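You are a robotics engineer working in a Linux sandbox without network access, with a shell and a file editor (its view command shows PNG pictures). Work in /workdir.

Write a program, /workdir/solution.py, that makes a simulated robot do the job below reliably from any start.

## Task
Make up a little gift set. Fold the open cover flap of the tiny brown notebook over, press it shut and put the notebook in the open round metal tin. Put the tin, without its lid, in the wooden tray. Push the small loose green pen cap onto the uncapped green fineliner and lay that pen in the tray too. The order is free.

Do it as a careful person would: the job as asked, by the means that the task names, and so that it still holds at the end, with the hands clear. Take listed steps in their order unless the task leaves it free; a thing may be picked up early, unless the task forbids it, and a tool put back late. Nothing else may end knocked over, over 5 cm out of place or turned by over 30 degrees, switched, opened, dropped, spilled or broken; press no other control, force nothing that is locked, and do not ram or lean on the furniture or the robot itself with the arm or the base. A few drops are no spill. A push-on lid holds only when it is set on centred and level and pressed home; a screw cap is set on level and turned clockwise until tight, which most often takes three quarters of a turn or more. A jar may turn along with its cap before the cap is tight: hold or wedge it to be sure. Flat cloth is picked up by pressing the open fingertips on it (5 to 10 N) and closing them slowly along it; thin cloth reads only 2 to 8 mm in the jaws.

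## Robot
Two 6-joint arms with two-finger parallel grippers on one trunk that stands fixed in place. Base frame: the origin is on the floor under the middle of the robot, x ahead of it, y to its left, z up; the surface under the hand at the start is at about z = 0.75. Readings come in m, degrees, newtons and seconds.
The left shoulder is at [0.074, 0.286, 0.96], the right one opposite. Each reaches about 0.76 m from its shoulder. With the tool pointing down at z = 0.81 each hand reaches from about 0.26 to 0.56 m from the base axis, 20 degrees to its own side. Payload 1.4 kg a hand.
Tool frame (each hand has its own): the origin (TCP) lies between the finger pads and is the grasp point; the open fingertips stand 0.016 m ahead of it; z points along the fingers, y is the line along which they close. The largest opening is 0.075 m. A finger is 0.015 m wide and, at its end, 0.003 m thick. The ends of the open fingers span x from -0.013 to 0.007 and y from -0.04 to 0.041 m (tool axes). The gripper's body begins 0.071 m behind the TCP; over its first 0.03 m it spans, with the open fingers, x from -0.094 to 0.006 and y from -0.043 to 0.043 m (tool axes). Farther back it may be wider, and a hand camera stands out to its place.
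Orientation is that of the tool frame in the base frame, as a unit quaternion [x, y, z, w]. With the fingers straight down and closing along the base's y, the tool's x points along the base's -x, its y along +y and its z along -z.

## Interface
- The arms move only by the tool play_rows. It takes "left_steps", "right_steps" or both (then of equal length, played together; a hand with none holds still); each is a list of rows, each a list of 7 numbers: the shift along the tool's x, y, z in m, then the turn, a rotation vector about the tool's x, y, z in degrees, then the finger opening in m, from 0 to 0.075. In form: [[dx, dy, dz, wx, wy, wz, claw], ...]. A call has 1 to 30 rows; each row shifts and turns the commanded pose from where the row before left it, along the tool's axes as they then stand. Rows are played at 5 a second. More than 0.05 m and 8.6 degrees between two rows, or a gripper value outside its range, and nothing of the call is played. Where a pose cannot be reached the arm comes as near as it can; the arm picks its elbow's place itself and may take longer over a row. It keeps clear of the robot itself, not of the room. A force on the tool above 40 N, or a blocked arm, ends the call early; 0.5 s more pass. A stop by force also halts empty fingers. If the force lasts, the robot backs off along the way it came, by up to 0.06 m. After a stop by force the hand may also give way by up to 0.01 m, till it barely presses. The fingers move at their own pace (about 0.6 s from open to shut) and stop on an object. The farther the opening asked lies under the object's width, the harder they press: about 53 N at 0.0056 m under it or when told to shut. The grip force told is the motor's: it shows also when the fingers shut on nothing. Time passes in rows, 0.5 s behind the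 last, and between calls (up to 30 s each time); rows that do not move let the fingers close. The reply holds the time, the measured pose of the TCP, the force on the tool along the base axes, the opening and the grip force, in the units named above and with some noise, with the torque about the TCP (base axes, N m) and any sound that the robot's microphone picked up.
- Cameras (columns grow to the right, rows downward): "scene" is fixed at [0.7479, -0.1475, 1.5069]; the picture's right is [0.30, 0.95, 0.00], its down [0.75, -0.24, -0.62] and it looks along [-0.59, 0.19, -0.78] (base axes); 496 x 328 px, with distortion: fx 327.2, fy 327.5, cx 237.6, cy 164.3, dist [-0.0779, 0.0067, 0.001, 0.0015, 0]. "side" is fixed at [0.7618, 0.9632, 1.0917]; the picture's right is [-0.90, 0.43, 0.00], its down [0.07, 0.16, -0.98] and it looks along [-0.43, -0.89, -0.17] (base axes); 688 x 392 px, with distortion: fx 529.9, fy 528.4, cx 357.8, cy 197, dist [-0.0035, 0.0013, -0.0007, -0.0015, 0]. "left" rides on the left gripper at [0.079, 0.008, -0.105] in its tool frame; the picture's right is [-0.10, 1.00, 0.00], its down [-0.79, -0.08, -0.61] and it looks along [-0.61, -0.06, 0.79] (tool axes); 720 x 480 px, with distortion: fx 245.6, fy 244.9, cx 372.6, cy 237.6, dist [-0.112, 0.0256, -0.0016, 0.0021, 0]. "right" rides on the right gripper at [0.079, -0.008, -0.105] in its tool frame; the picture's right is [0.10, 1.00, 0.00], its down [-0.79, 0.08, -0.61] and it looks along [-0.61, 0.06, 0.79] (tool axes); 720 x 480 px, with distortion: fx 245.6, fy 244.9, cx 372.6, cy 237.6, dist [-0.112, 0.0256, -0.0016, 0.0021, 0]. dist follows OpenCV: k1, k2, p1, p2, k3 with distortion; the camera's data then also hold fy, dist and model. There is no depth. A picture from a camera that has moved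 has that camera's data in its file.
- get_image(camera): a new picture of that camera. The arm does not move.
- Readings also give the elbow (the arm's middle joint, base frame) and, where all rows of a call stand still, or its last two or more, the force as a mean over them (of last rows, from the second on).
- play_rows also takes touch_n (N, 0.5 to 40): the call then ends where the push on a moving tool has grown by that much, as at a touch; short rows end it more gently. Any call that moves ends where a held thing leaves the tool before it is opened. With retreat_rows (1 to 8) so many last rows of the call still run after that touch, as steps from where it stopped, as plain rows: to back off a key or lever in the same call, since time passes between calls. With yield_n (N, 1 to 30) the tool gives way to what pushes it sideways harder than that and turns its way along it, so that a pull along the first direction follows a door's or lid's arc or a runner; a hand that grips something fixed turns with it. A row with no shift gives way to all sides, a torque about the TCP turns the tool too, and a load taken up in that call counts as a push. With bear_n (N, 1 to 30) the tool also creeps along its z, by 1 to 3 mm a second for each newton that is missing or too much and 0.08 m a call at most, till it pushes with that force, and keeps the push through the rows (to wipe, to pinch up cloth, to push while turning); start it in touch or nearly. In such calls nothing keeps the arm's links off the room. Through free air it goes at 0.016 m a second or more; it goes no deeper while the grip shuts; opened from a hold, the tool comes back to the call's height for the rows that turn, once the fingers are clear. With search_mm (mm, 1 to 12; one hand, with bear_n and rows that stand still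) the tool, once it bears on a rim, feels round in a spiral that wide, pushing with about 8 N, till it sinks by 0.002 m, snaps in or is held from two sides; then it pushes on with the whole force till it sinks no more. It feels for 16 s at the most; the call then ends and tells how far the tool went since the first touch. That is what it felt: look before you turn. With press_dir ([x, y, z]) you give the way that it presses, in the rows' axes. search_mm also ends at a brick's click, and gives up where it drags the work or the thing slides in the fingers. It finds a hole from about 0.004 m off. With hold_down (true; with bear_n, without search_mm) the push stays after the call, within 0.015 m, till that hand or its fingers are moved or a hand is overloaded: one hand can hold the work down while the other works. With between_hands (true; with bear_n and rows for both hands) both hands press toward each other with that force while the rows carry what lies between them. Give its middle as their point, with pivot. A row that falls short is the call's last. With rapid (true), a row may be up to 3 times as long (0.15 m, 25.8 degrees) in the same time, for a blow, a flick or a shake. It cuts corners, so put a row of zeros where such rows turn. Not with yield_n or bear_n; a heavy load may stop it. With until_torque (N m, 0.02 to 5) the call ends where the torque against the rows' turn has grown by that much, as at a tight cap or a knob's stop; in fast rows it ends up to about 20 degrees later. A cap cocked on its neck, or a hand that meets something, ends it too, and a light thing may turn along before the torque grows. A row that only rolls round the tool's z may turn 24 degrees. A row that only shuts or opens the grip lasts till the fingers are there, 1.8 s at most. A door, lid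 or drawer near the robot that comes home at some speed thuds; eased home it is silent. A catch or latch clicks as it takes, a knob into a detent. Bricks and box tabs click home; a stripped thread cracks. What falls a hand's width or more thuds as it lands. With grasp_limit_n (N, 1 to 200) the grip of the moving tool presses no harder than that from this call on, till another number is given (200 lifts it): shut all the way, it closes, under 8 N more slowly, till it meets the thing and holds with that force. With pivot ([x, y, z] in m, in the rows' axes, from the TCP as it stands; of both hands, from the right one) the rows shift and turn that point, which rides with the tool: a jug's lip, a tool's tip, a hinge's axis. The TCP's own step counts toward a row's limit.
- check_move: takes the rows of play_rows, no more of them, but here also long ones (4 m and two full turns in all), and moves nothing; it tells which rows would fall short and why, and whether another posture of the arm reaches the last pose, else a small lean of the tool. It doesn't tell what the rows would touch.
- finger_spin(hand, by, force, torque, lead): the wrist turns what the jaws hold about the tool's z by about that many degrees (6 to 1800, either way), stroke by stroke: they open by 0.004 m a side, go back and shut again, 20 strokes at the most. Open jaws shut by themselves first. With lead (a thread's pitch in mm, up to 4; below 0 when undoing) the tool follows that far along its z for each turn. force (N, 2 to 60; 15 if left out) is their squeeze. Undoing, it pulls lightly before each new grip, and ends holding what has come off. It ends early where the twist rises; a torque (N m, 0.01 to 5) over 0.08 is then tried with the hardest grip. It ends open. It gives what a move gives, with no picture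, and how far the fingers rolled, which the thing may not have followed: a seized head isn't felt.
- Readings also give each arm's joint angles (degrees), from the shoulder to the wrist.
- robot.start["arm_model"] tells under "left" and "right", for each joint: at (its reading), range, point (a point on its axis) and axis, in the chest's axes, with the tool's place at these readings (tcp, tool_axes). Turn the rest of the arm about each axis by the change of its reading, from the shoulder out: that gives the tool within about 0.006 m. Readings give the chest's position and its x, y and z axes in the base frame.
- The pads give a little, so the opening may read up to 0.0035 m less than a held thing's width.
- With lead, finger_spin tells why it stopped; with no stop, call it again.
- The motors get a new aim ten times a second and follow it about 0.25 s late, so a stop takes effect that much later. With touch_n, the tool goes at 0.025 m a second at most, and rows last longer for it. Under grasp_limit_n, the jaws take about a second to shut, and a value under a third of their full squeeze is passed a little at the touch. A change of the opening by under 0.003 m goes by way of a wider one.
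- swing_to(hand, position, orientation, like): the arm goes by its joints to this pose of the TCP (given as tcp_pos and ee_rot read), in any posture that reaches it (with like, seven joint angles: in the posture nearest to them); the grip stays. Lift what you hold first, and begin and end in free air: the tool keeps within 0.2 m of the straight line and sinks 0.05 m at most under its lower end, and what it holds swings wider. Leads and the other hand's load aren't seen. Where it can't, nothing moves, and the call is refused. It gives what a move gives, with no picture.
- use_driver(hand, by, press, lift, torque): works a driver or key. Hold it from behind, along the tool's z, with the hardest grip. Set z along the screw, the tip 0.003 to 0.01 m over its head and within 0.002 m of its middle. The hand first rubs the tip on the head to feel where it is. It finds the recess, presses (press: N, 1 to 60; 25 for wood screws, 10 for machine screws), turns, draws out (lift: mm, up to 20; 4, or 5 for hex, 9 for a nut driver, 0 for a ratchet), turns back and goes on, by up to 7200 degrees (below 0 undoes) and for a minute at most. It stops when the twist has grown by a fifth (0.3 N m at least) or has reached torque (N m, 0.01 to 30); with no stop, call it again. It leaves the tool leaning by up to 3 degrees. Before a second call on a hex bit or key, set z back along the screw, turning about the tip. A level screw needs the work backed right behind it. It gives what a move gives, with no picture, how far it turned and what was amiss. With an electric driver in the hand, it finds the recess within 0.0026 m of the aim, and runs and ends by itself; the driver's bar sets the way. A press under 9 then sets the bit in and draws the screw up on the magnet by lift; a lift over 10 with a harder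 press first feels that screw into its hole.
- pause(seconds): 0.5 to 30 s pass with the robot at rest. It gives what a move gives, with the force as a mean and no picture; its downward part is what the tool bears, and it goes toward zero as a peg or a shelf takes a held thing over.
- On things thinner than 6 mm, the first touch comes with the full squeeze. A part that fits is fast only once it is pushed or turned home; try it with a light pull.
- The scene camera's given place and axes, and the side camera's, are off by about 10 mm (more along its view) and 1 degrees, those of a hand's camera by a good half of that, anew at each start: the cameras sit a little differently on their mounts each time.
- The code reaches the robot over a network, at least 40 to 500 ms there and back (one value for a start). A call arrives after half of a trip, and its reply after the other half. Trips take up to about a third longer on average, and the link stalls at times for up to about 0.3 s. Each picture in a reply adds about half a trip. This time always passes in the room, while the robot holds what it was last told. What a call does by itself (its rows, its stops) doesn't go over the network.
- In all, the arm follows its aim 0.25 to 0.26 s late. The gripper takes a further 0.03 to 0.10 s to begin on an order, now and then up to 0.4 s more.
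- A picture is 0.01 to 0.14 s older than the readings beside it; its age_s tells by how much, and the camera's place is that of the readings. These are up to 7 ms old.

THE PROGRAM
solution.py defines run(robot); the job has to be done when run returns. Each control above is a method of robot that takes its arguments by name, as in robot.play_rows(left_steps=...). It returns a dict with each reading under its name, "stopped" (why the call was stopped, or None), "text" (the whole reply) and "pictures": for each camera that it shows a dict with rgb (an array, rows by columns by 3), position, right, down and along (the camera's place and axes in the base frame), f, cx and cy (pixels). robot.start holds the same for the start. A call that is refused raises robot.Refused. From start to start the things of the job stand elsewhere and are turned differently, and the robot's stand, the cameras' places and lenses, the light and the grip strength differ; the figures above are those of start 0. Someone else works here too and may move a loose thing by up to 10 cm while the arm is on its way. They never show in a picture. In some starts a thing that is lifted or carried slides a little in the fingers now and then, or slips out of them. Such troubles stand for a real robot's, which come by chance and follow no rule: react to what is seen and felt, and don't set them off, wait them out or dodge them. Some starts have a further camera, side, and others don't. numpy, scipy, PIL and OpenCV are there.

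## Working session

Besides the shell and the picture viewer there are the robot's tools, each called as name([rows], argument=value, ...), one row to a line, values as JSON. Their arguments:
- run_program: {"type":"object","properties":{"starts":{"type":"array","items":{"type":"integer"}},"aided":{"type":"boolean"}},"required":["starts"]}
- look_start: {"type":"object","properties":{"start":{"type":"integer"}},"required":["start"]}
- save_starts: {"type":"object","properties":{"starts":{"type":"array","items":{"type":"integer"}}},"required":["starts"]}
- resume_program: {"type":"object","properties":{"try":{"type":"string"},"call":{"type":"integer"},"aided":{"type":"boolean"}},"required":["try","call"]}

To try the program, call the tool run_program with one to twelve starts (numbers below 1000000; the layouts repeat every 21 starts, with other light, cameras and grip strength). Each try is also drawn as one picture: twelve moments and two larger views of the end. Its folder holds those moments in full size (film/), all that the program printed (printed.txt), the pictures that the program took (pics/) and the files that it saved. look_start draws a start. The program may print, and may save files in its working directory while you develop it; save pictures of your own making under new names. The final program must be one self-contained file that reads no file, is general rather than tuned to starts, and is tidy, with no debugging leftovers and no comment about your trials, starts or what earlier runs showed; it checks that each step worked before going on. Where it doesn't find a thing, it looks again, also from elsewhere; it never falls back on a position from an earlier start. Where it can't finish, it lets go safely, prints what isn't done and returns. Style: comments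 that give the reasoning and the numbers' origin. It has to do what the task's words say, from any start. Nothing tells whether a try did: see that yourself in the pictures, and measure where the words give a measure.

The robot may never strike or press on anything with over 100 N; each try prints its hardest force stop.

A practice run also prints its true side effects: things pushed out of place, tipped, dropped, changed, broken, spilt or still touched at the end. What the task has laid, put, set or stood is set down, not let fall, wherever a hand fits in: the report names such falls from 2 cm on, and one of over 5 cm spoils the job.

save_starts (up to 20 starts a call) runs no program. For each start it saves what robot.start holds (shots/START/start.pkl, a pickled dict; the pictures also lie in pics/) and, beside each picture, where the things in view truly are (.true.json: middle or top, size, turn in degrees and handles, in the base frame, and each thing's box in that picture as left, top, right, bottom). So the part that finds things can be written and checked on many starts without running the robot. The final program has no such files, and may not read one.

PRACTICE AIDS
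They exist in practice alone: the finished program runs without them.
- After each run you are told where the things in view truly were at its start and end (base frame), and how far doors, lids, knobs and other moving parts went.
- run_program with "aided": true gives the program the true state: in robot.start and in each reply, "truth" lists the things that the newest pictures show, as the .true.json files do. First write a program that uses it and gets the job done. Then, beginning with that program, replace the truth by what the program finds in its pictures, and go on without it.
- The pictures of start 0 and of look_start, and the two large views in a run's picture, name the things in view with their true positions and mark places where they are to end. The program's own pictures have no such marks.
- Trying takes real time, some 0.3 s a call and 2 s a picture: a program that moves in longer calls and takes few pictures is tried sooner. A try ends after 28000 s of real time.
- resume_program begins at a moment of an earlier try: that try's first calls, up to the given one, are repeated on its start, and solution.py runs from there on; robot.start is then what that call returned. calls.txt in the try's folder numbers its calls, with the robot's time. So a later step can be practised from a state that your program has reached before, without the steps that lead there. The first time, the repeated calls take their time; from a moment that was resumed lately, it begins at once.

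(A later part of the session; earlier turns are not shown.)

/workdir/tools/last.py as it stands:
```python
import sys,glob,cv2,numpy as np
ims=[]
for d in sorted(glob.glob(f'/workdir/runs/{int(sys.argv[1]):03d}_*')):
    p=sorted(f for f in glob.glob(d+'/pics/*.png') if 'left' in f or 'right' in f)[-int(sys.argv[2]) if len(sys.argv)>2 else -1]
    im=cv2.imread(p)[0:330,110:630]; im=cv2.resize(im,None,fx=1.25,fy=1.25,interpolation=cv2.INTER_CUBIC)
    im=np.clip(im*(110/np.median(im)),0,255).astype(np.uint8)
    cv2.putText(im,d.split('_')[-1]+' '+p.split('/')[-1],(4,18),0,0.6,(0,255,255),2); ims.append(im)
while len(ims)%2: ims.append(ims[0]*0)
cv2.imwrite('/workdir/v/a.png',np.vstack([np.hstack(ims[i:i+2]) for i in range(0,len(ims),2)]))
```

run_program(starts=[59,60,61,77,1013,20417])

```text
start 59: the program ran to its end; ended at 453 s after 325 calls; force stops 0; side effects: none; picture: runs/040_start59/film.png
truly, at the start (base frame, m): tiny notebook cover middle [0.37, -0.163, 0.764], turned to 131.4 degrees (shut 0.0, open 180.0); tiny notebook middle [0.37, -0.134, 0.753], turned -90.0 degrees; round tin middle [0.339, -0.042, 0.764], turned -46.0 degrees; wooden display tray middle [0.51, 0.129, 0.759], turned 87.0 degrees; fineliner pen middle [0.269, 0.08, 0.755], turned -90.0 degrees; pen cap middle [0.341, 0.141, 0.756], turned -45.0 degrees; eighth tiny notebook leaf middle [0.37, -0.134, 0.756], turned to 0.0 degrees (shut 0.0, open 180.0); tiny notebook charm middle [0.401, -0.156, 0.755], turned to 0.0 degrees (shut -70.0, open 70.0); pen cap middle [0.575, -0.256, 0.756], turned -123.0 degrees; pen cap middle [0.578, -0.275, 0.756], turned -134.0 degrees; fineliner pen middle [0.584, -0.297, 0.755], turned 45.0 degrees; pen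 cap middle [0.583, -0.316, 0.756], turned -150.0 degrees; art brush middle [0.63, 0.15, 0.755], turned -90.0 degrees; twelfth tiny sketchbook leaf middle [0.555, -0.387, 0.759], turned to 6.8 degrees (shut 0.0, open 180.0); tiny sketchbook middle [0.555, -0.386, 0.753], turned -89.0 degrees; thirteenth tiny sketchbook leaf middle [0.555, -0.41, 0.769], turned to 111.0 degrees (shut 0.0, open 180.0)
truly, at the end (base frame, m): tiny notebook cover middle [0.523, 0.075, 0.768], turned to -0.0 degrees (shut 0.0, open 180.0); tiny notebook middle [0.522, 0.075, 0.764], turned 163.0 degrees; round tin middle [0.519, 0.072, 0.768], turned -149.0 degrees; wooden display tray middle [0.51, 0.128, 0.759], turned 87.0 degrees; fineliner pen middle [0.51, 0.147, 0.76], turned 146.0 degrees; thirteenth tiny sketchbook leaf middle [0.555, -0.41, 0.769], turned to 111.0 degrees (shut 0.0, open 180.0); fourteenth tiny sketchbook leaf middle [0.555, -0.412, 0.768], turned to 114.0 degrees (shut 0.0, open 180.0); tiny sketchbook cover middle [0.555, -0.415, 0.766], turned to 126.2 degrees (shut 0.0, open 180.0); twelfth tiny sketchbook leaf middle [0.555, -0.387, 0.759], turned to 6.8 degrees (shut 0.0, open 180.0); tiny sketchbook middle [0.555, -0.386, 0.753], turned -89.0 degrees; cobalt gel pen middle [0.579, -0.457, 0.757], turned 151.0 degrees; pen cap middle [0.542, 0.193, 0.76], turned 146.0 degrees; gel pen middle [0.582, -0.495, 0.757], turned 138.0 degrees; pen cap middle [0.583, -0.316, 0.756], turned -150.0 degrees; fineliner pen middle [0.584, -0.297, 0.755], turned 45.0 degrees; pen cap middle [0.578, -0.275, 0.756], turned -134.0 degrees
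truly, parts that move: tiny notebook cover turns from 0 (shut) to 180 (open) degrees: 131.4 at the start, -0 to 131.4 on the way, -0 at the end; eighth tiny notebook leaf turns from 0 (shut) to 180 (open) degrees: 0 at the start, 0 to 0 on the way, -0 at the end; tiny notebook charm turns from -70 (shut) to 70 (open) degrees: 0 at the start, -70 to 1.1 on the way, -52.2 at the end; twelfth tiny sketchbook leaf turns from 0 (shut) to 180 (open) degrees: 6.8 at the start, 6.8 to 6.8 on the way, 6.8 at the end; thirteenth tiny sketchbook leaf turns from 0 (shut) to 180 (open) degrees: 111 at the start, 111 to 111 on the way, 111 at the end; tiny sketchbook cover turns from 0 (shut) to 180 (open) degrees: 126.2 at the start, 126.2 to 126.2 on the way, 126.2 at the end; coral pen button slides from 0 (shut) to 6 (open) mm: -0 at the start, -0 to -0 on the way, -0 at the end; eleventh tiny sketchbook leaf turns from 0 (shut) to 180 (open) degrees: 4.7 at the start, 4.7 to 4.7 on the way, 4.7 at the end
Setback: the tin is not where it was.
Done: the shut notebook in the tin, in the tray.
Done: the capped pen in the tray.

start 60: the program ran to its end; ended at 485 s after 332 calls; force stops 0; side effects: none; picture: runs/040_start60/film.png
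truly, at the start (base frame, m): tiny notebook cover middle [0.42, -0.163, 0.764], turned to 131.4 degrees (shut 0.0, open 180.0); tiny notebook middle [0.42, -0.134, 0.753], turned -90.0 degrees; round tin middle [0.362, -0.014, 0.764], turned -108.0 degrees; wooden display tray middle [0.581, 0.02, 0.759], turned -89.0 degrees; fineliner pen middle [0.319, 0.08, 0.755], turned -90.0 degrees; pen cap middle [0.391, 0.141, 0.756], turned -45.0 degrees; eighth tiny notebook leaf middle [0.42, -0.134, 0.756], turned to 0.0 degrees (shut 0.0, open 180.0); tiny notebook charm middle [0.451, -0.156, 0.755], turned to 0.0 degrees (shut -70.0, open 70.0); thirteenth tiny sketchbook leaf middle [0.605, -0.41, 0.769], turned to 111.0 degrees (shut 0.0, open 180.0); tiny sketchbook cover middle [0.605, -0.415, 0.766], turned to 126.2 degrees (shut 0.0, open 180.0); twelfth tiny sketchbook leaf middle [0.605, -0.387, 0.759], turned to 6.8 degrees (shut 0.0, open 180.0); tiny sketchbook middle [0.605, -0.386, 0.753], turned -89.0 degrees; cobalt gel pen middle [0.629, -0.457, 0.757], turned 151.0 degrees; gel pen middle [0.632, -0.495, 0.757], turned 138.0 degrees; drawing card middle [0.565, -0.7, 0.75], turned -86.0 degrees
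truly, at the end (base frame, m): tiny notebook cover middle [0.566, 0.083, 0.768], turned to -0.0 degrees (shut 0.0, open 180.0); tiny notebook middle [0.567, 0.082, 0.764], turned -101.0 degrees; round tin middle [0.569, 0.078, 0.768], turned -172.0 degrees; wooden display tray middle [0.578, 0.024, 0.759], turned -88.0 degrees; fineliner pen middle [0.583, 0.003, 0.76], turned -30.0 degrees; thirteenth tiny sketchbook leaf middle [0.605, -0.41, 0.769], turned to 111.0 degrees (shut 0.0, open 180.0); tiny sketchbook cover middle [0.605, -0.415, 0.766], turned to 126.2 degrees (shut 0.0, open 180.0); twelfth tiny sketchbook leaf middle [0.605, -0.387, 0.759], turned to 6.8 degrees (shut 0.0, open 180.0); eleventh tiny sketchbook leaf middle [0.604, -0.387, 0.758], turned to 4.7 degrees (shut 0.0, open 180.0); tenth tiny sketchbook leaf middle [0.605, -0.387, 0.757], turned to 3.2 degrees (shut 0.0, open 180.0); ninth tiny sketchbook leaf middle [0.605, -0.387, 0.757], turned to 2.2 degrees (shut 0.0, open 180.0); eighth tiny sketchbook leaf middle [0.604, -0.387, 0.756], turned to 1.2 degrees (shut 0.0, open 180.0); sixth tiny sketchbook leaf middle [0.604, -0.386, 0.755], turned to 0.2 degrees (shut 0.0, open 180.0); tiny sketchbook middle [0.605, -0.386, 0.753], turned -89.0 degrees; coral pen button middle [0.587, -0.547, 0.755], slid to -0.0 (shut 0.0, open 0.006); cobalt gel pen middle [0.629, -0.457, 0.757], turned 151.0 degrees
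truly, parts that move: tiny notebook cover turns from 0 (shut) to 180 (open) degrees: 131.4 at the start, -0 to 131.4 on the way, -0 at the end; eighth tiny notebook leaf turns from 0 (shut) to 180 (open) degrees: 0 at the start, 0 to 0 on the way, -0 at the end; tiny notebook charm turns from -70 (shut) to 70 (open) degrees: 0 at the start, -70 to 0.7 on the way, -55.7 at the end; thirteenth tiny sketchbook leaf turns from 0 (shut) to 180 (open) degrees: 111 at the start, 111 to 111 on the way, 111 at the end; tiny sketchbook cover turns from 0 (shut) to 180 (open) degrees: 126.2 at the start, 126.2 to 126.2 on the way, 126.2 at the end; twelfth tiny sketchbook leaf turns from 0 (shut) to 180 (open) degrees: 6.8 at the start, 6.8 to 6.8 on the way, 6.8 at the end; eleventh tiny sketchbook leaf turns from 0 (shut) to 180 (open) degrees: 4.7 at the start, 4.7 to 4.7 on the way, 4.7 at the end; tenth tiny sketchbook leaf turns from 0 (shut) to 180 (open) degrees: 3.2 at the start, 3.2 to 3.2 on the way, 3.2 at the end
Setback: the move ended early (stopped in row 5 (right hand): the held thing left the tool; the commanded pose is now the measured one).
Done: the shut notebook in the tin, in the tray.
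Done: the capped pen in the tray.

start 61: the program ran to its end; ended at 416 s after 277 calls; force stops 0; side effects: none; picture: runs/040_start61/film.png
truly, at the start (base frame, m): tiny notebook cover middle [0.42, -0.163, 0.764], turned to 131.4 degrees (shut 0.0, open 180.0); tiny notebook middle [0.42, -0.134, 0.753], turned -90.0 degrees; round tin middle [0.361, -0.023, 0.764], turned 171.0 degrees; wooden display tray middle [0.563, 0.083, 0.759], turned -99.0 degrees; fineliner pen middle [0.319, 0.08, 0.755], turned -90.0 degrees; pen cap middle [0.391, 0.141, 0.756], turned -45.0 degrees; eighth tiny notebook leaf middle [0.42, -0.134, 0.756], turned to 0.0 degrees (shut 0.0, open 180.0); thirteenth tiny sketchbook leaf middle [0.605, -0.41, 0.769], turned to 111.0 degrees (shut 0.0, open 180.0); tiny sketchbook cover middle [0.605, -0.415, 0.766], turned to 126.2 degrees (shut 0.0, open 180.0); twelfth tiny sketchbook leaf middle [0.605, -0.387, 0.759], turned to 6.8 degrees (shut 0.0, open 180.0); eleventh tiny sketchbook leaf middle [0.604, -0.387, 0.758], turned to 4.7 degrees (shut 0.0, open 180.0); art brush middle [0.68, 0.15, 0.755], turned -90.0 degrees; tiny sketchbook middle [0.605, -0.386, 0.753], turned -89.0 degrees; cobalt gel pen middle [0.629, -0.457, 0.757], turned 151.0 degrees; gel pen middle [0.632, -0.495, 0.757], turned 138.0 degrees; drawing card middle [0.565, -0.7, 0.75], turned -86.0 degrees
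truly, at the end (base frame, m): tiny notebook cover middle [0.589, 0.137, 0.768], turned to 0.0 degrees (shut 0.0, open 180.0); tiny notebook middle [0.589, 0.137, 0.764], turned 128.0 degrees; round tin middle [0.583, 0.137, 0.768], turned 28.0 degrees; wooden display tray middle [0.564, 0.084, 0.759], turned -99.0 degrees; fineliner pen middle [0.567, 0.059, 0.76], turned -156.0 degrees; thirteenth tiny sketchbook leaf middle [0.605, -0.41, 0.769], turned to 111.0 degrees (shut 0.0, open 180.0); tiny sketchbook cover middle [0.605, -0.415, 0.766], turned to 126.2 degrees (shut 0.0, open 180.0); twelfth tiny sketchbook leaf middle [0.605, -0.387, 0.759], turned to 6.8 degrees (shut 0.0, open 180.0); tiny sketchbook middle [0.605, -0.386, 0.753], turned -89.0 degrees; cobalt gel pen middle [0.629, -0.457, 0.757], turned 151.0 degrees; pen cap middle [0.633, -0.316, 0.756], turned -150.0 degrees; gel pen middle [0.632, -0.495, 0.757], turned 138.0 degrees; tiny notebook charm middle [0.553, 0.136, 0.764], turned to -47.3 degrees (shut -70.0, open 70.0); fineliner pen middle [0.634, -0.297, 0.755], turned 45.0 degrees; pen cap middle [0.628, -0.275, 0.756], turned -134.0 degrees; pen cap middle [0.625, -0.256, 0.756], turned -123.0 degrees
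truly, parts that move: tiny notebook cover turns from 0 (shut) to 180 (open) degrees: 131.4 at the start, -0 to 131.4 on the way, 0 at the end; eighth tiny notebook leaf turns from 0 (shut) to 180 (open) degrees: 0 at the start, 0 to 0 on the way, -0 at the end; thirteenth tiny sketchbook leaf turns from 0 (shut) to 180 (open) degrees: 111 at the start, 111 to 111 on the way, 111 at the end; tiny sketchbook cover turns from 0 (shut) to 180 (open) degrees: 126.2 at the start, 126.2 to 126.2 on the way, 126.2 at the end; twelfth tiny sketchbook leaf turns from 0 (shut) to 180 (open) degrees: 6.8 at the start, 6.8 to 6.8 on the way, 6.8 at the end; eleventh tiny sketchbook leaf turns from 0 (shut) to 180 (open) degrees: 4.7 at the start, 4.7 to 4.7 on the way, 4.7 at the end; tiny notebook charm turns from -70 (shut) to 70 (open) degrees: 0 at the start, -70 to 0.9 on the way, -47.3 at the end; fifth tiny notebook leaf turns from 0 (shut) to 180 (open) degrees: 0 at the start, 0 to 0 on the way, 0 at the end
Done: the shut notebook in the tin, in the tray.
Done: the capped pen in the tray.

start 77: the program ran to its end; ended at 450 s after 337 calls; force stops 0; side effects: none; picture: runs/040_start77/film.png
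truly, at the start (base frame, m): tiny notebook cover middle [0.37, -0.063, 0.764], turned to 131.4 degrees (shut 0.0, open 180.0); tiny notebook middle [0.37, -0.034, 0.753], turned -90.0 degrees; round tin middle [0.315, 0.091, 0.764], turned -81.0 degrees; wooden display tray middle [0.535, 0.096, 0.759], turned -92.0 degrees; fineliner pen middle [0.269, 0.18, 0.755], turned -90.0 degrees; eighth tiny notebook leaf middle [0.37, -0.034, 0.756], turned to 0.0 degrees (shut 0.0, open 180.0); tiny notebook charm middle [0.401, -0.056, 0.755], turned to 0.0 degrees (shut -70.0, open 70.0); pen cap middle [0.341, 0.241, 0.756], turned -45.0 degrees; pen cap middle [0.575, -0.156, 0.756], turned -123.0 degrees; pen cap middle [0.578, -0.175, 0.756], turned -134.0 degrees; fineliner pen middle [0.584, -0.197, 0.755], turned 45.0 degrees; pen cap middle [0.583, -0.216, 0.756], turned -150.0 degrees; twelfth tiny sketchbook leaf middle [0.555, -0.287, 0.759], turned to 6.8 degrees (shut 0.0, open 180.0); tiny sketchbook middle [0.555, -0.286, 0.753], turned -89.0 degrees; thirteenth tiny sketchbook leaf middle [0.555, -0.31, 0.769], turned to 111.0 degrees (shut 0.0, open 180.0); tiny sketchbook cover middle [0.555, -0.315, 0.766], turned to 126.2 degrees (shut 0.0, open 180.0)
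truly, at the end (base frame, m): tiny notebook cover middle [0.554, 0.15, 0.768], turned to -0.0 degrees (shut 0.0, open 180.0); tiny notebook middle [0.554, 0.15, 0.764], turned 141.0 degrees; round tin middle [0.548, 0.151, 0.768], turned 43.0 degrees; wooden display tray middle [0.535, 0.097, 0.759], turned -93.0 degrees; fineliner pen middle [0.537, 0.074, 0.76], turned -151.0 degrees; thirteenth tiny sketchbook leaf middle [0.555, -0.31, 0.769], turned to 111.0 degrees (shut 0.0, open 180.0); tiny sketchbook cover middle [0.555, -0.315, 0.766], turned to 126.2 degrees (shut 0.0, open 180.0); twelfth tiny sketchbook leaf middle [0.555, -0.287, 0.759], turned to 6.8 degrees (shut 0.0, open 180.0); tiny sketchbook middle [0.555, -0.286, 0.753], turned -89.0 degrees; cobalt gel pen middle [0.579, -0.357, 0.757], turned 151.0 degrees; gel pen middle [0.582, -0.395, 0.757], turned 138.0 degrees; drawing card middle [0.515, -0.6, 0.75], turned -86.0 degrees; light gel pen middle [0.607, -0.419, 0.756], turned -47.0 degrees; navy gel pen middle [0.611, -0.394, 0.756], turned -44.0 degrees; pen cap middle [0.583, -0.216, 0.756], turned -150.0 degrees; gel pen middle [0.63, -0.43, 0.756], turned -52.0 degrees
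truly, parts that move: tiny notebook cover turns from 0 (shut) to 180 (open) degrees: 131.4 at the start, -0 to 131.4 on the way, -0 at the end; eighth tiny notebook leaf turns from 0 (shut) to 180 (open) degrees: 0 at the start, 0 to 0 on the way, -0 at the end; tiny notebook charm turns from -70 (shut) to 70 (open) degrees: 0 at the start, -70 to 1.1 on the way, -52 at the end; twelfth tiny sketchbook leaf turns from 0 (shut) to 180 (open) degrees: 6.8 at the start, 6.8 to 6.8 on the way, 6.8 at the end; thirteenth tiny sketchbook leaf turns from 0 (shut) to 180 (open) degrees: 111 at the start, 111 to 111 on the way, 111 at the end; tiny sketchbook cover turns from 0 (shut) to 180 (open) degrees: 126.2 at the start, 126.2 to 126.2 on the way, 126.2 at the end; eleventh tiny sketchbook leaf turns from 0 (shut) to 180 (open) degrees: 4.7 at the start, 4.7 to 4.7 on the way, 4.7 at the end; tenth tiny sketchbook leaf turns from 0 (shut) to 180 (open) degrees: 3.2 at the start, 3.2 to 3.2 on the way, 3.2 at the end
Done: the shut notebook in the tin, in the tray.
Done: the capped pen in the tray.

start 1013: the program ran to its end; ended at 407 s after 301 calls; force stops 0; side effects: none; picture: runs/040_start1013/film.png
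truly, at the start (base frame, m): tiny notebook cover middle [0.42, -0.163, 0.764], turned to 131.4 degrees (shut 0.0, open 180.0); tiny notebook middle [0.42, -0.134, 0.753], turned -90.0 degrees; round tin middle [0.387, -0.011, 0.764], turned -135.0 degrees; wooden display tray middle [0.559, -0.02, 0.759], turned 80.0 degrees; fineliner pen middle [0.319, 0.08, 0.755], turned -90.0 degrees; pen cap middle [0.391, 0.141, 0.756], turned -45.0 degrees; eighth tiny notebook leaf middle [0.42, -0.134, 0.756], turned to 0.0 degrees (shut 0.0, open 180.0); tiny notebook charm middle [0.451, -0.156, 0.755], turned to 0.0 degrees (shut -70.0, open 70.0); pen cap middle [0.625, -0.256, 0.756], turned -123.0 degrees; pen cap middle [0.628, -0.275, 0.756], turned -134.0 degrees; fineliner pen middle [0.634, -0.297, 0.755], turned 45.0 degrees; pen cap middle [0.633, -0.316, 0.756], turned -150.0 degrees; art brush middle [0.68, 0.15, 0.755], turned -90.0 degrees; twelfth tiny sketchbook leaf middle [0.605, -0.387, 0.759], turned to 6.8 degrees (shut 0.0, open 180.0); eleventh tiny sketchbook leaf middle [0.604, -0.387, 0.758], turned to 4.7 degrees (shut 0.0, open 180.0); tenth tiny sketchbook leaf middle [0.605, -0.387, 0.757], turned to 3.2 degrees (shut 0.0, open 180.0)
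truly, at the end (base frame, m): tiny notebook cover middle [0.564, -0.071, 0.768], turned to -0.0 degrees (shut 0.0, open 180.0); tiny notebook middle [0.564, -0.072, 0.764], turned -158.0 degrees; round tin middle [0.561, -0.076, 0.768], turned 153.0 degrees; wooden display tray middle [0.56, -0.02, 0.759], turned 80.0 degrees; fineliner pen middle [0.567, 0.004, 0.76], turned -42.0 degrees; thirteenth tiny sketchbook leaf middle [0.605, -0.41, 0.769], turned to 111.0 degrees (shut 0.0, open 180.0); fourteenth tiny sketchbook leaf middle [0.605, -0.412, 0.768], turned to 114.0 degrees (shut 0.0, open 180.0); tiny sketchbook cover middle [0.605, -0.415, 0.766], turned to 126.2 degrees (shut 0.0, open 180.0); twelfth tiny sketchbook leaf middle [0.605, -0.387, 0.759], turned to 6.8 degrees (shut 0.0, open 180.0); eleventh tiny sketchbook leaf middle [0.604, -0.387, 0.758], turned to 4.7 degrees (shut 0.0, open 180.0); tenth tiny sketchbook leaf middle [0.605, -0.387, 0.757], turned to 3.2 degrees (shut 0.0, open 180.0); tiny sketchbook middle [0.605, -0.386, 0.753], turned -89.0 degrees; cobalt pen button middle [0.596, -0.518, 0.755], slid to -0.0 (shut 0.0, open 0.006); coral pen button middle [0.587, -0.547, 0.755], slid to -0.0 (shut 0.0, open 0.006); cobalt gel pen middle [0.629, -0.457, 0.757], turned 151.0 degrees; tiny sketchbook charm middle [0.635, -0.408, 0.755], turned to 0.0 degrees (shut -70.0, open 70.0)
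truly, parts that move: tiny notebook cover turns from 0 (shut) to 180 (open) degrees: 131.4 at the start, -0 to 131.4 on the way, -0 at the end; eighth tiny notebook leaf turns from 0 (shut) to 180 (open) degrees: 0 at the start, 0 to 0 on the way, -0 at the end; tiny notebook charm turns from -70 (shut) to 70 (open) degrees: 0 at the start, -70 to 1.1 on the way, -56 at the end; twelfth tiny sketchbook leaf turns from 0 (shut) to 180 (open) degrees: 6.8 at the start, 6.8 to 6.8 on the way, 6.8 at the end; eleventh tiny sketchbook leaf turns from 0 (shut) to 180 (open) degrees: 4.7 at the start, 4.7 to 4.7 on the way, 4.7 at the end; tenth tiny sketchbook leaf turns from 0 (shut) to 180 (open) degrees: 3.2 at the start, 3.2 to 3.2 on the way, 3.2 at the end; thirteenth tiny sketchbook leaf turns from 0 (shut) to 180 (open) degrees: 111 at the start, 111 to 111 on the way, 111 at the end; tiny sketchbook cover turns from 0 (shut) to 180 (open) degrees: 126.2 at the start, 126.2 to 126.2 on the way, 126.2 at the end
Done: the shut notebook in the tin, in the tray.
Done: the capped pen in the tray.

start 20417: the program ran to its end; ended at 552 s after 306 calls; force stops 0; side effects: none; picture: runs/040_start20417/film.png
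truly, at the start (base frame, m): tiny notebook cover middle [0.42, -0.163, 0.764], turned to 131.4 degrees (shut 0.0, open 180.0); tiny notebook middle [0.42, -0.134, 0.753], turned -90.0 degrees; round tin middle [0.387, -0.011, 0.764], turned -135.0 degrees; wooden display tray middle [0.559, -0.02, 0.759], turned 80.0 degrees; fineliner pen middle [0.319, 0.08, 0.755], turned -90.0 degrees; pen cap middle [0.391, 0.141, 0.756], turned -45.0 degrees; eighth tiny notebook leaf middle [0.42, -0.134, 0.756], turned to 0.0 degrees (shut 0.0, open 180.0); tiny notebook charm middle [0.451, -0.156, 0.755], turned to 0.0 degrees (shut -70.0, open 70.0); art brush middle [0.68, 0.15, 0.755], turned -90.0 degrees; thirteenth tiny sketchbook leaf middle [0.605, -0.41, 0.769], turned to 111.0 degrees (shut 0.0, open 180.0); tiny sketchbook cover middle [0.605, -0.415, 0.766], turned to 126.2 degrees (shut 0.0, open 180.0); twelfth tiny sketchbook leaf middle [0.605, -0.387, 0.759], turned to 6.8 degrees (shut 0.0, open 180.0); tiny sketchbook middle [0.605, -0.386, 0.753], turned -89.0 degrees
truly, at the end (base frame, m): tiny notebook cover middle [0.566, -0.077, 0.768], turned to -0.0 degrees (shut 0.0, open 180.0); tiny notebook middle [0.565, -0.077, 0.764], turned -167.0 degrees; round tin middle [0.558, -0.079, 0.768], turned 154.0 degrees; wooden display tray middle [0.559, -0.023, 0.759], turned 80.0 degrees; fineliner pen middle [0.564, -0.002, 0.76], turned -42.0 degrees; thirteenth tiny sketchbook leaf middle [0.605, -0.41, 0.769], turned to 111.0 degrees (shut 0.0, open 180.0); fourteenth tiny sketchbook leaf middle [0.605, -0.412, 0.768], turned to 114.0 degrees (shut 0.0, open 180.0); tiny sketchbook cover middle [0.605, -0.415, 0.766], turned to 126.2 degrees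 (shut 0.0, open 180.0); twelfth tiny sketchbook leaf middle [0.605, -0.387, 0.759], turned to 6.8 degrees (shut 0.0, open 180.0); tiny sketchbook middle [0.605, -0.386, 0.753], turned -89.0 degrees; cobalt pen button middle [0.596, -0.518, 0.755], slid to -0.0 (shut 0.0, open 0.006); coral pen button middle [0.587, -0.547, 0.755], slid to -0.0 (shut 0.0, open 0.006); cobalt gel pen middle [0.629, -0.457, 0.757], turned 151.0 degrees; pen cap middle [0.633, -0.316, 0.756], turned -150.0 degrees; fineliner pen middle [0.634, -0.297, 0.755], turned 45.0 degrees; pen cap middle [0.628, -0.275, 0.756], turned -134.0 degrees
truly, parts that move: tiny notebook cover turns from 0 (shut) to 180 (open) degrees: 131.4 at the start, -0 to 131.4 on the way, -0 at the end; eighth tiny notebook leaf turns from 0 (shut) to 180 (open) degrees: 0 at the start, 0 to 0 on the way, -0 at the end; tiny notebook charm turns from -70 (shut) to 70 (open) degrees: 0 at the start, -70 to 0.9 on the way, -65.8 at the end; thirteenth tiny sketchbook leaf turns from 0 (shut) to 180 (open) degrees: 111 at the start, 111 to 111 on the way, 111 at the end; tiny sketchbook cover turns from 0 (shut) to 180 (open) degrees: 126.2 at the start, 126.2 to 126.2 on the way, 126.2 at the end; twelfth tiny sketchbook leaf turns from 0 (shut) to 180 (open) degrees: 6.8 at the start, 6.8 to 6.8 on the way, 6.8 at the end; eleventh tiny sketchbook leaf turns from 0 (shut) to 180 (open) degrees: 4.7 at the start, 4.7 to 4.7 on the way, 4.7 at the end; tenth tiny sketchbook leaf turns from 0 (shut) to 180 (open) degrees: 3.2 at the start, 3.2 to 3.2 on the way, 3.2 at the end
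Done: the shut notebook in the tin, in the tray.
Done: the capped pen in the tray.
```

```bash
cd /workdir && cmp solution.py final.py && python tools/last.py 40
```

```text
(no output)
```

View /workdir/v/a.png

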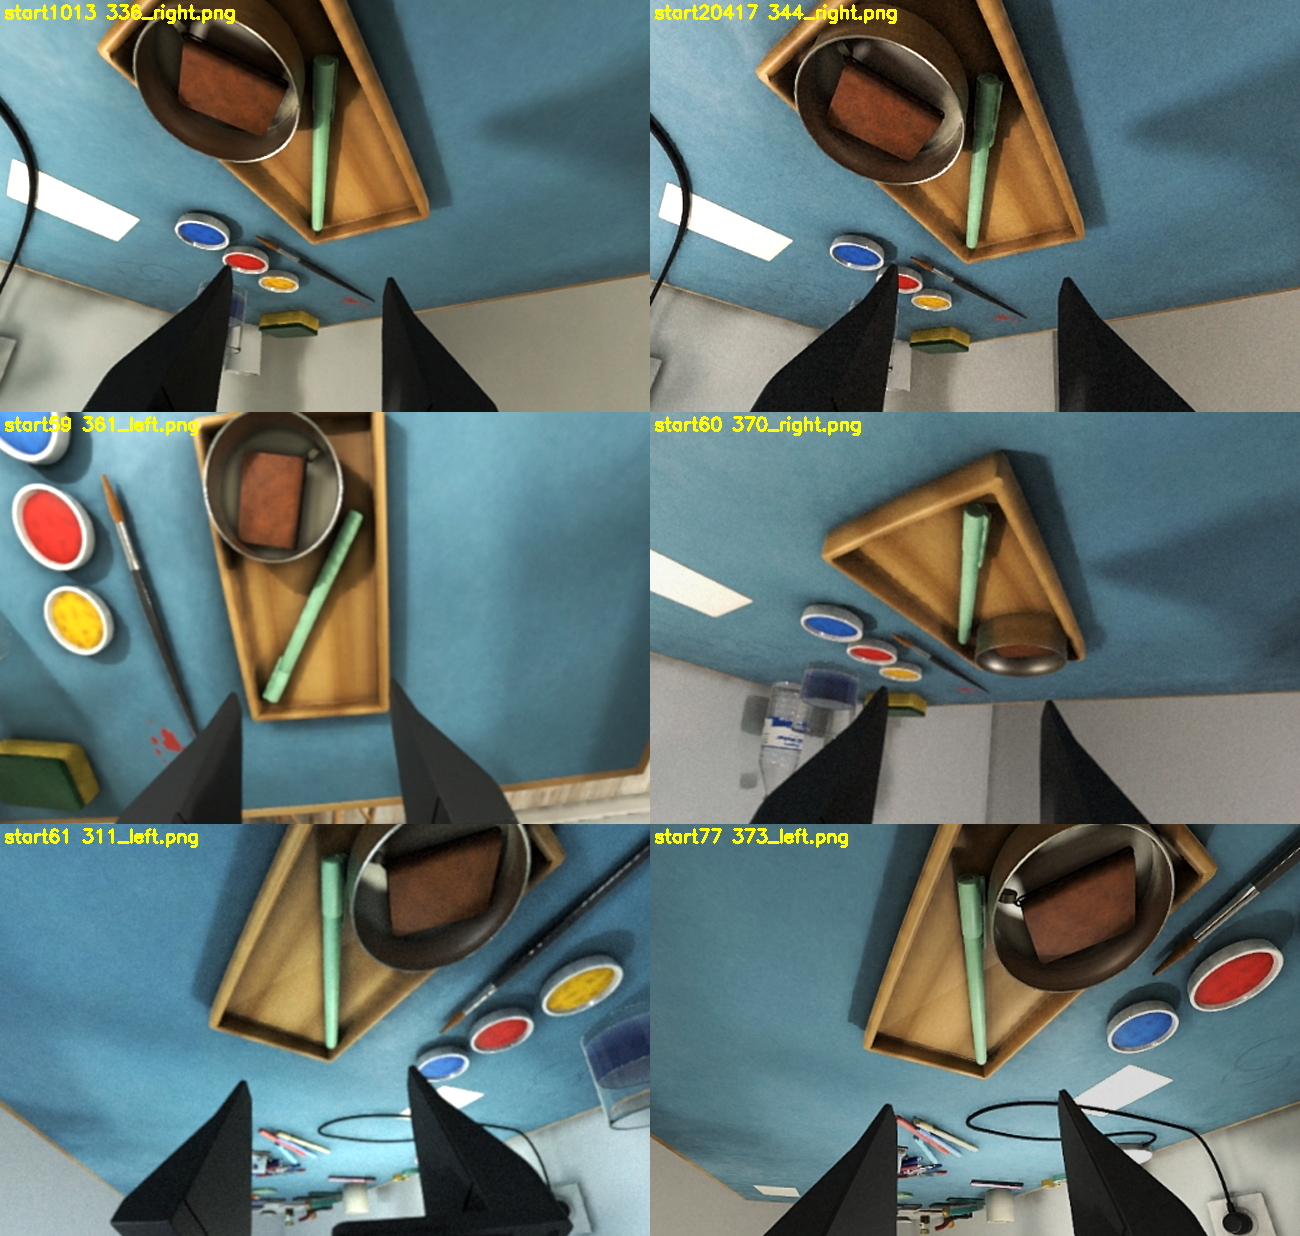

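```bash
cd /workdir && for s in 59 60; do ls runs/040_start$s/pics/*.png | xargs -n1 basename | sed 's/_left.png/L/;s/_right.png/R/' | tr '\n' ' ' | cut -c140-260; done; grep -n swing_to runs/040_start60/calls.txt; grep get_image runs/040_start60/calls.txt | awk '{printf "%s ", $1}' | cut -c55-150
```

```text
7R 059R 081R 084R 086R 097R 099R 104R 123R 126R 128R 139R 141R 157R 161L 163L 165L 167L 176L 179L 195L 197L 210L 212L 216
7R 059R 079R 082R 084R 095R 104R 107R 109R 120R 122R 141R 144R 146R 150L 152L 163L 165L 186L 188L 199L 202L 204L 207R 209
79:79 155.9 s swing_to
2 44 46 63 65 67 77 85 87 89 99 101 118 120 122 125 127 137 139 158 160 171 173 175 178 180 190 
```

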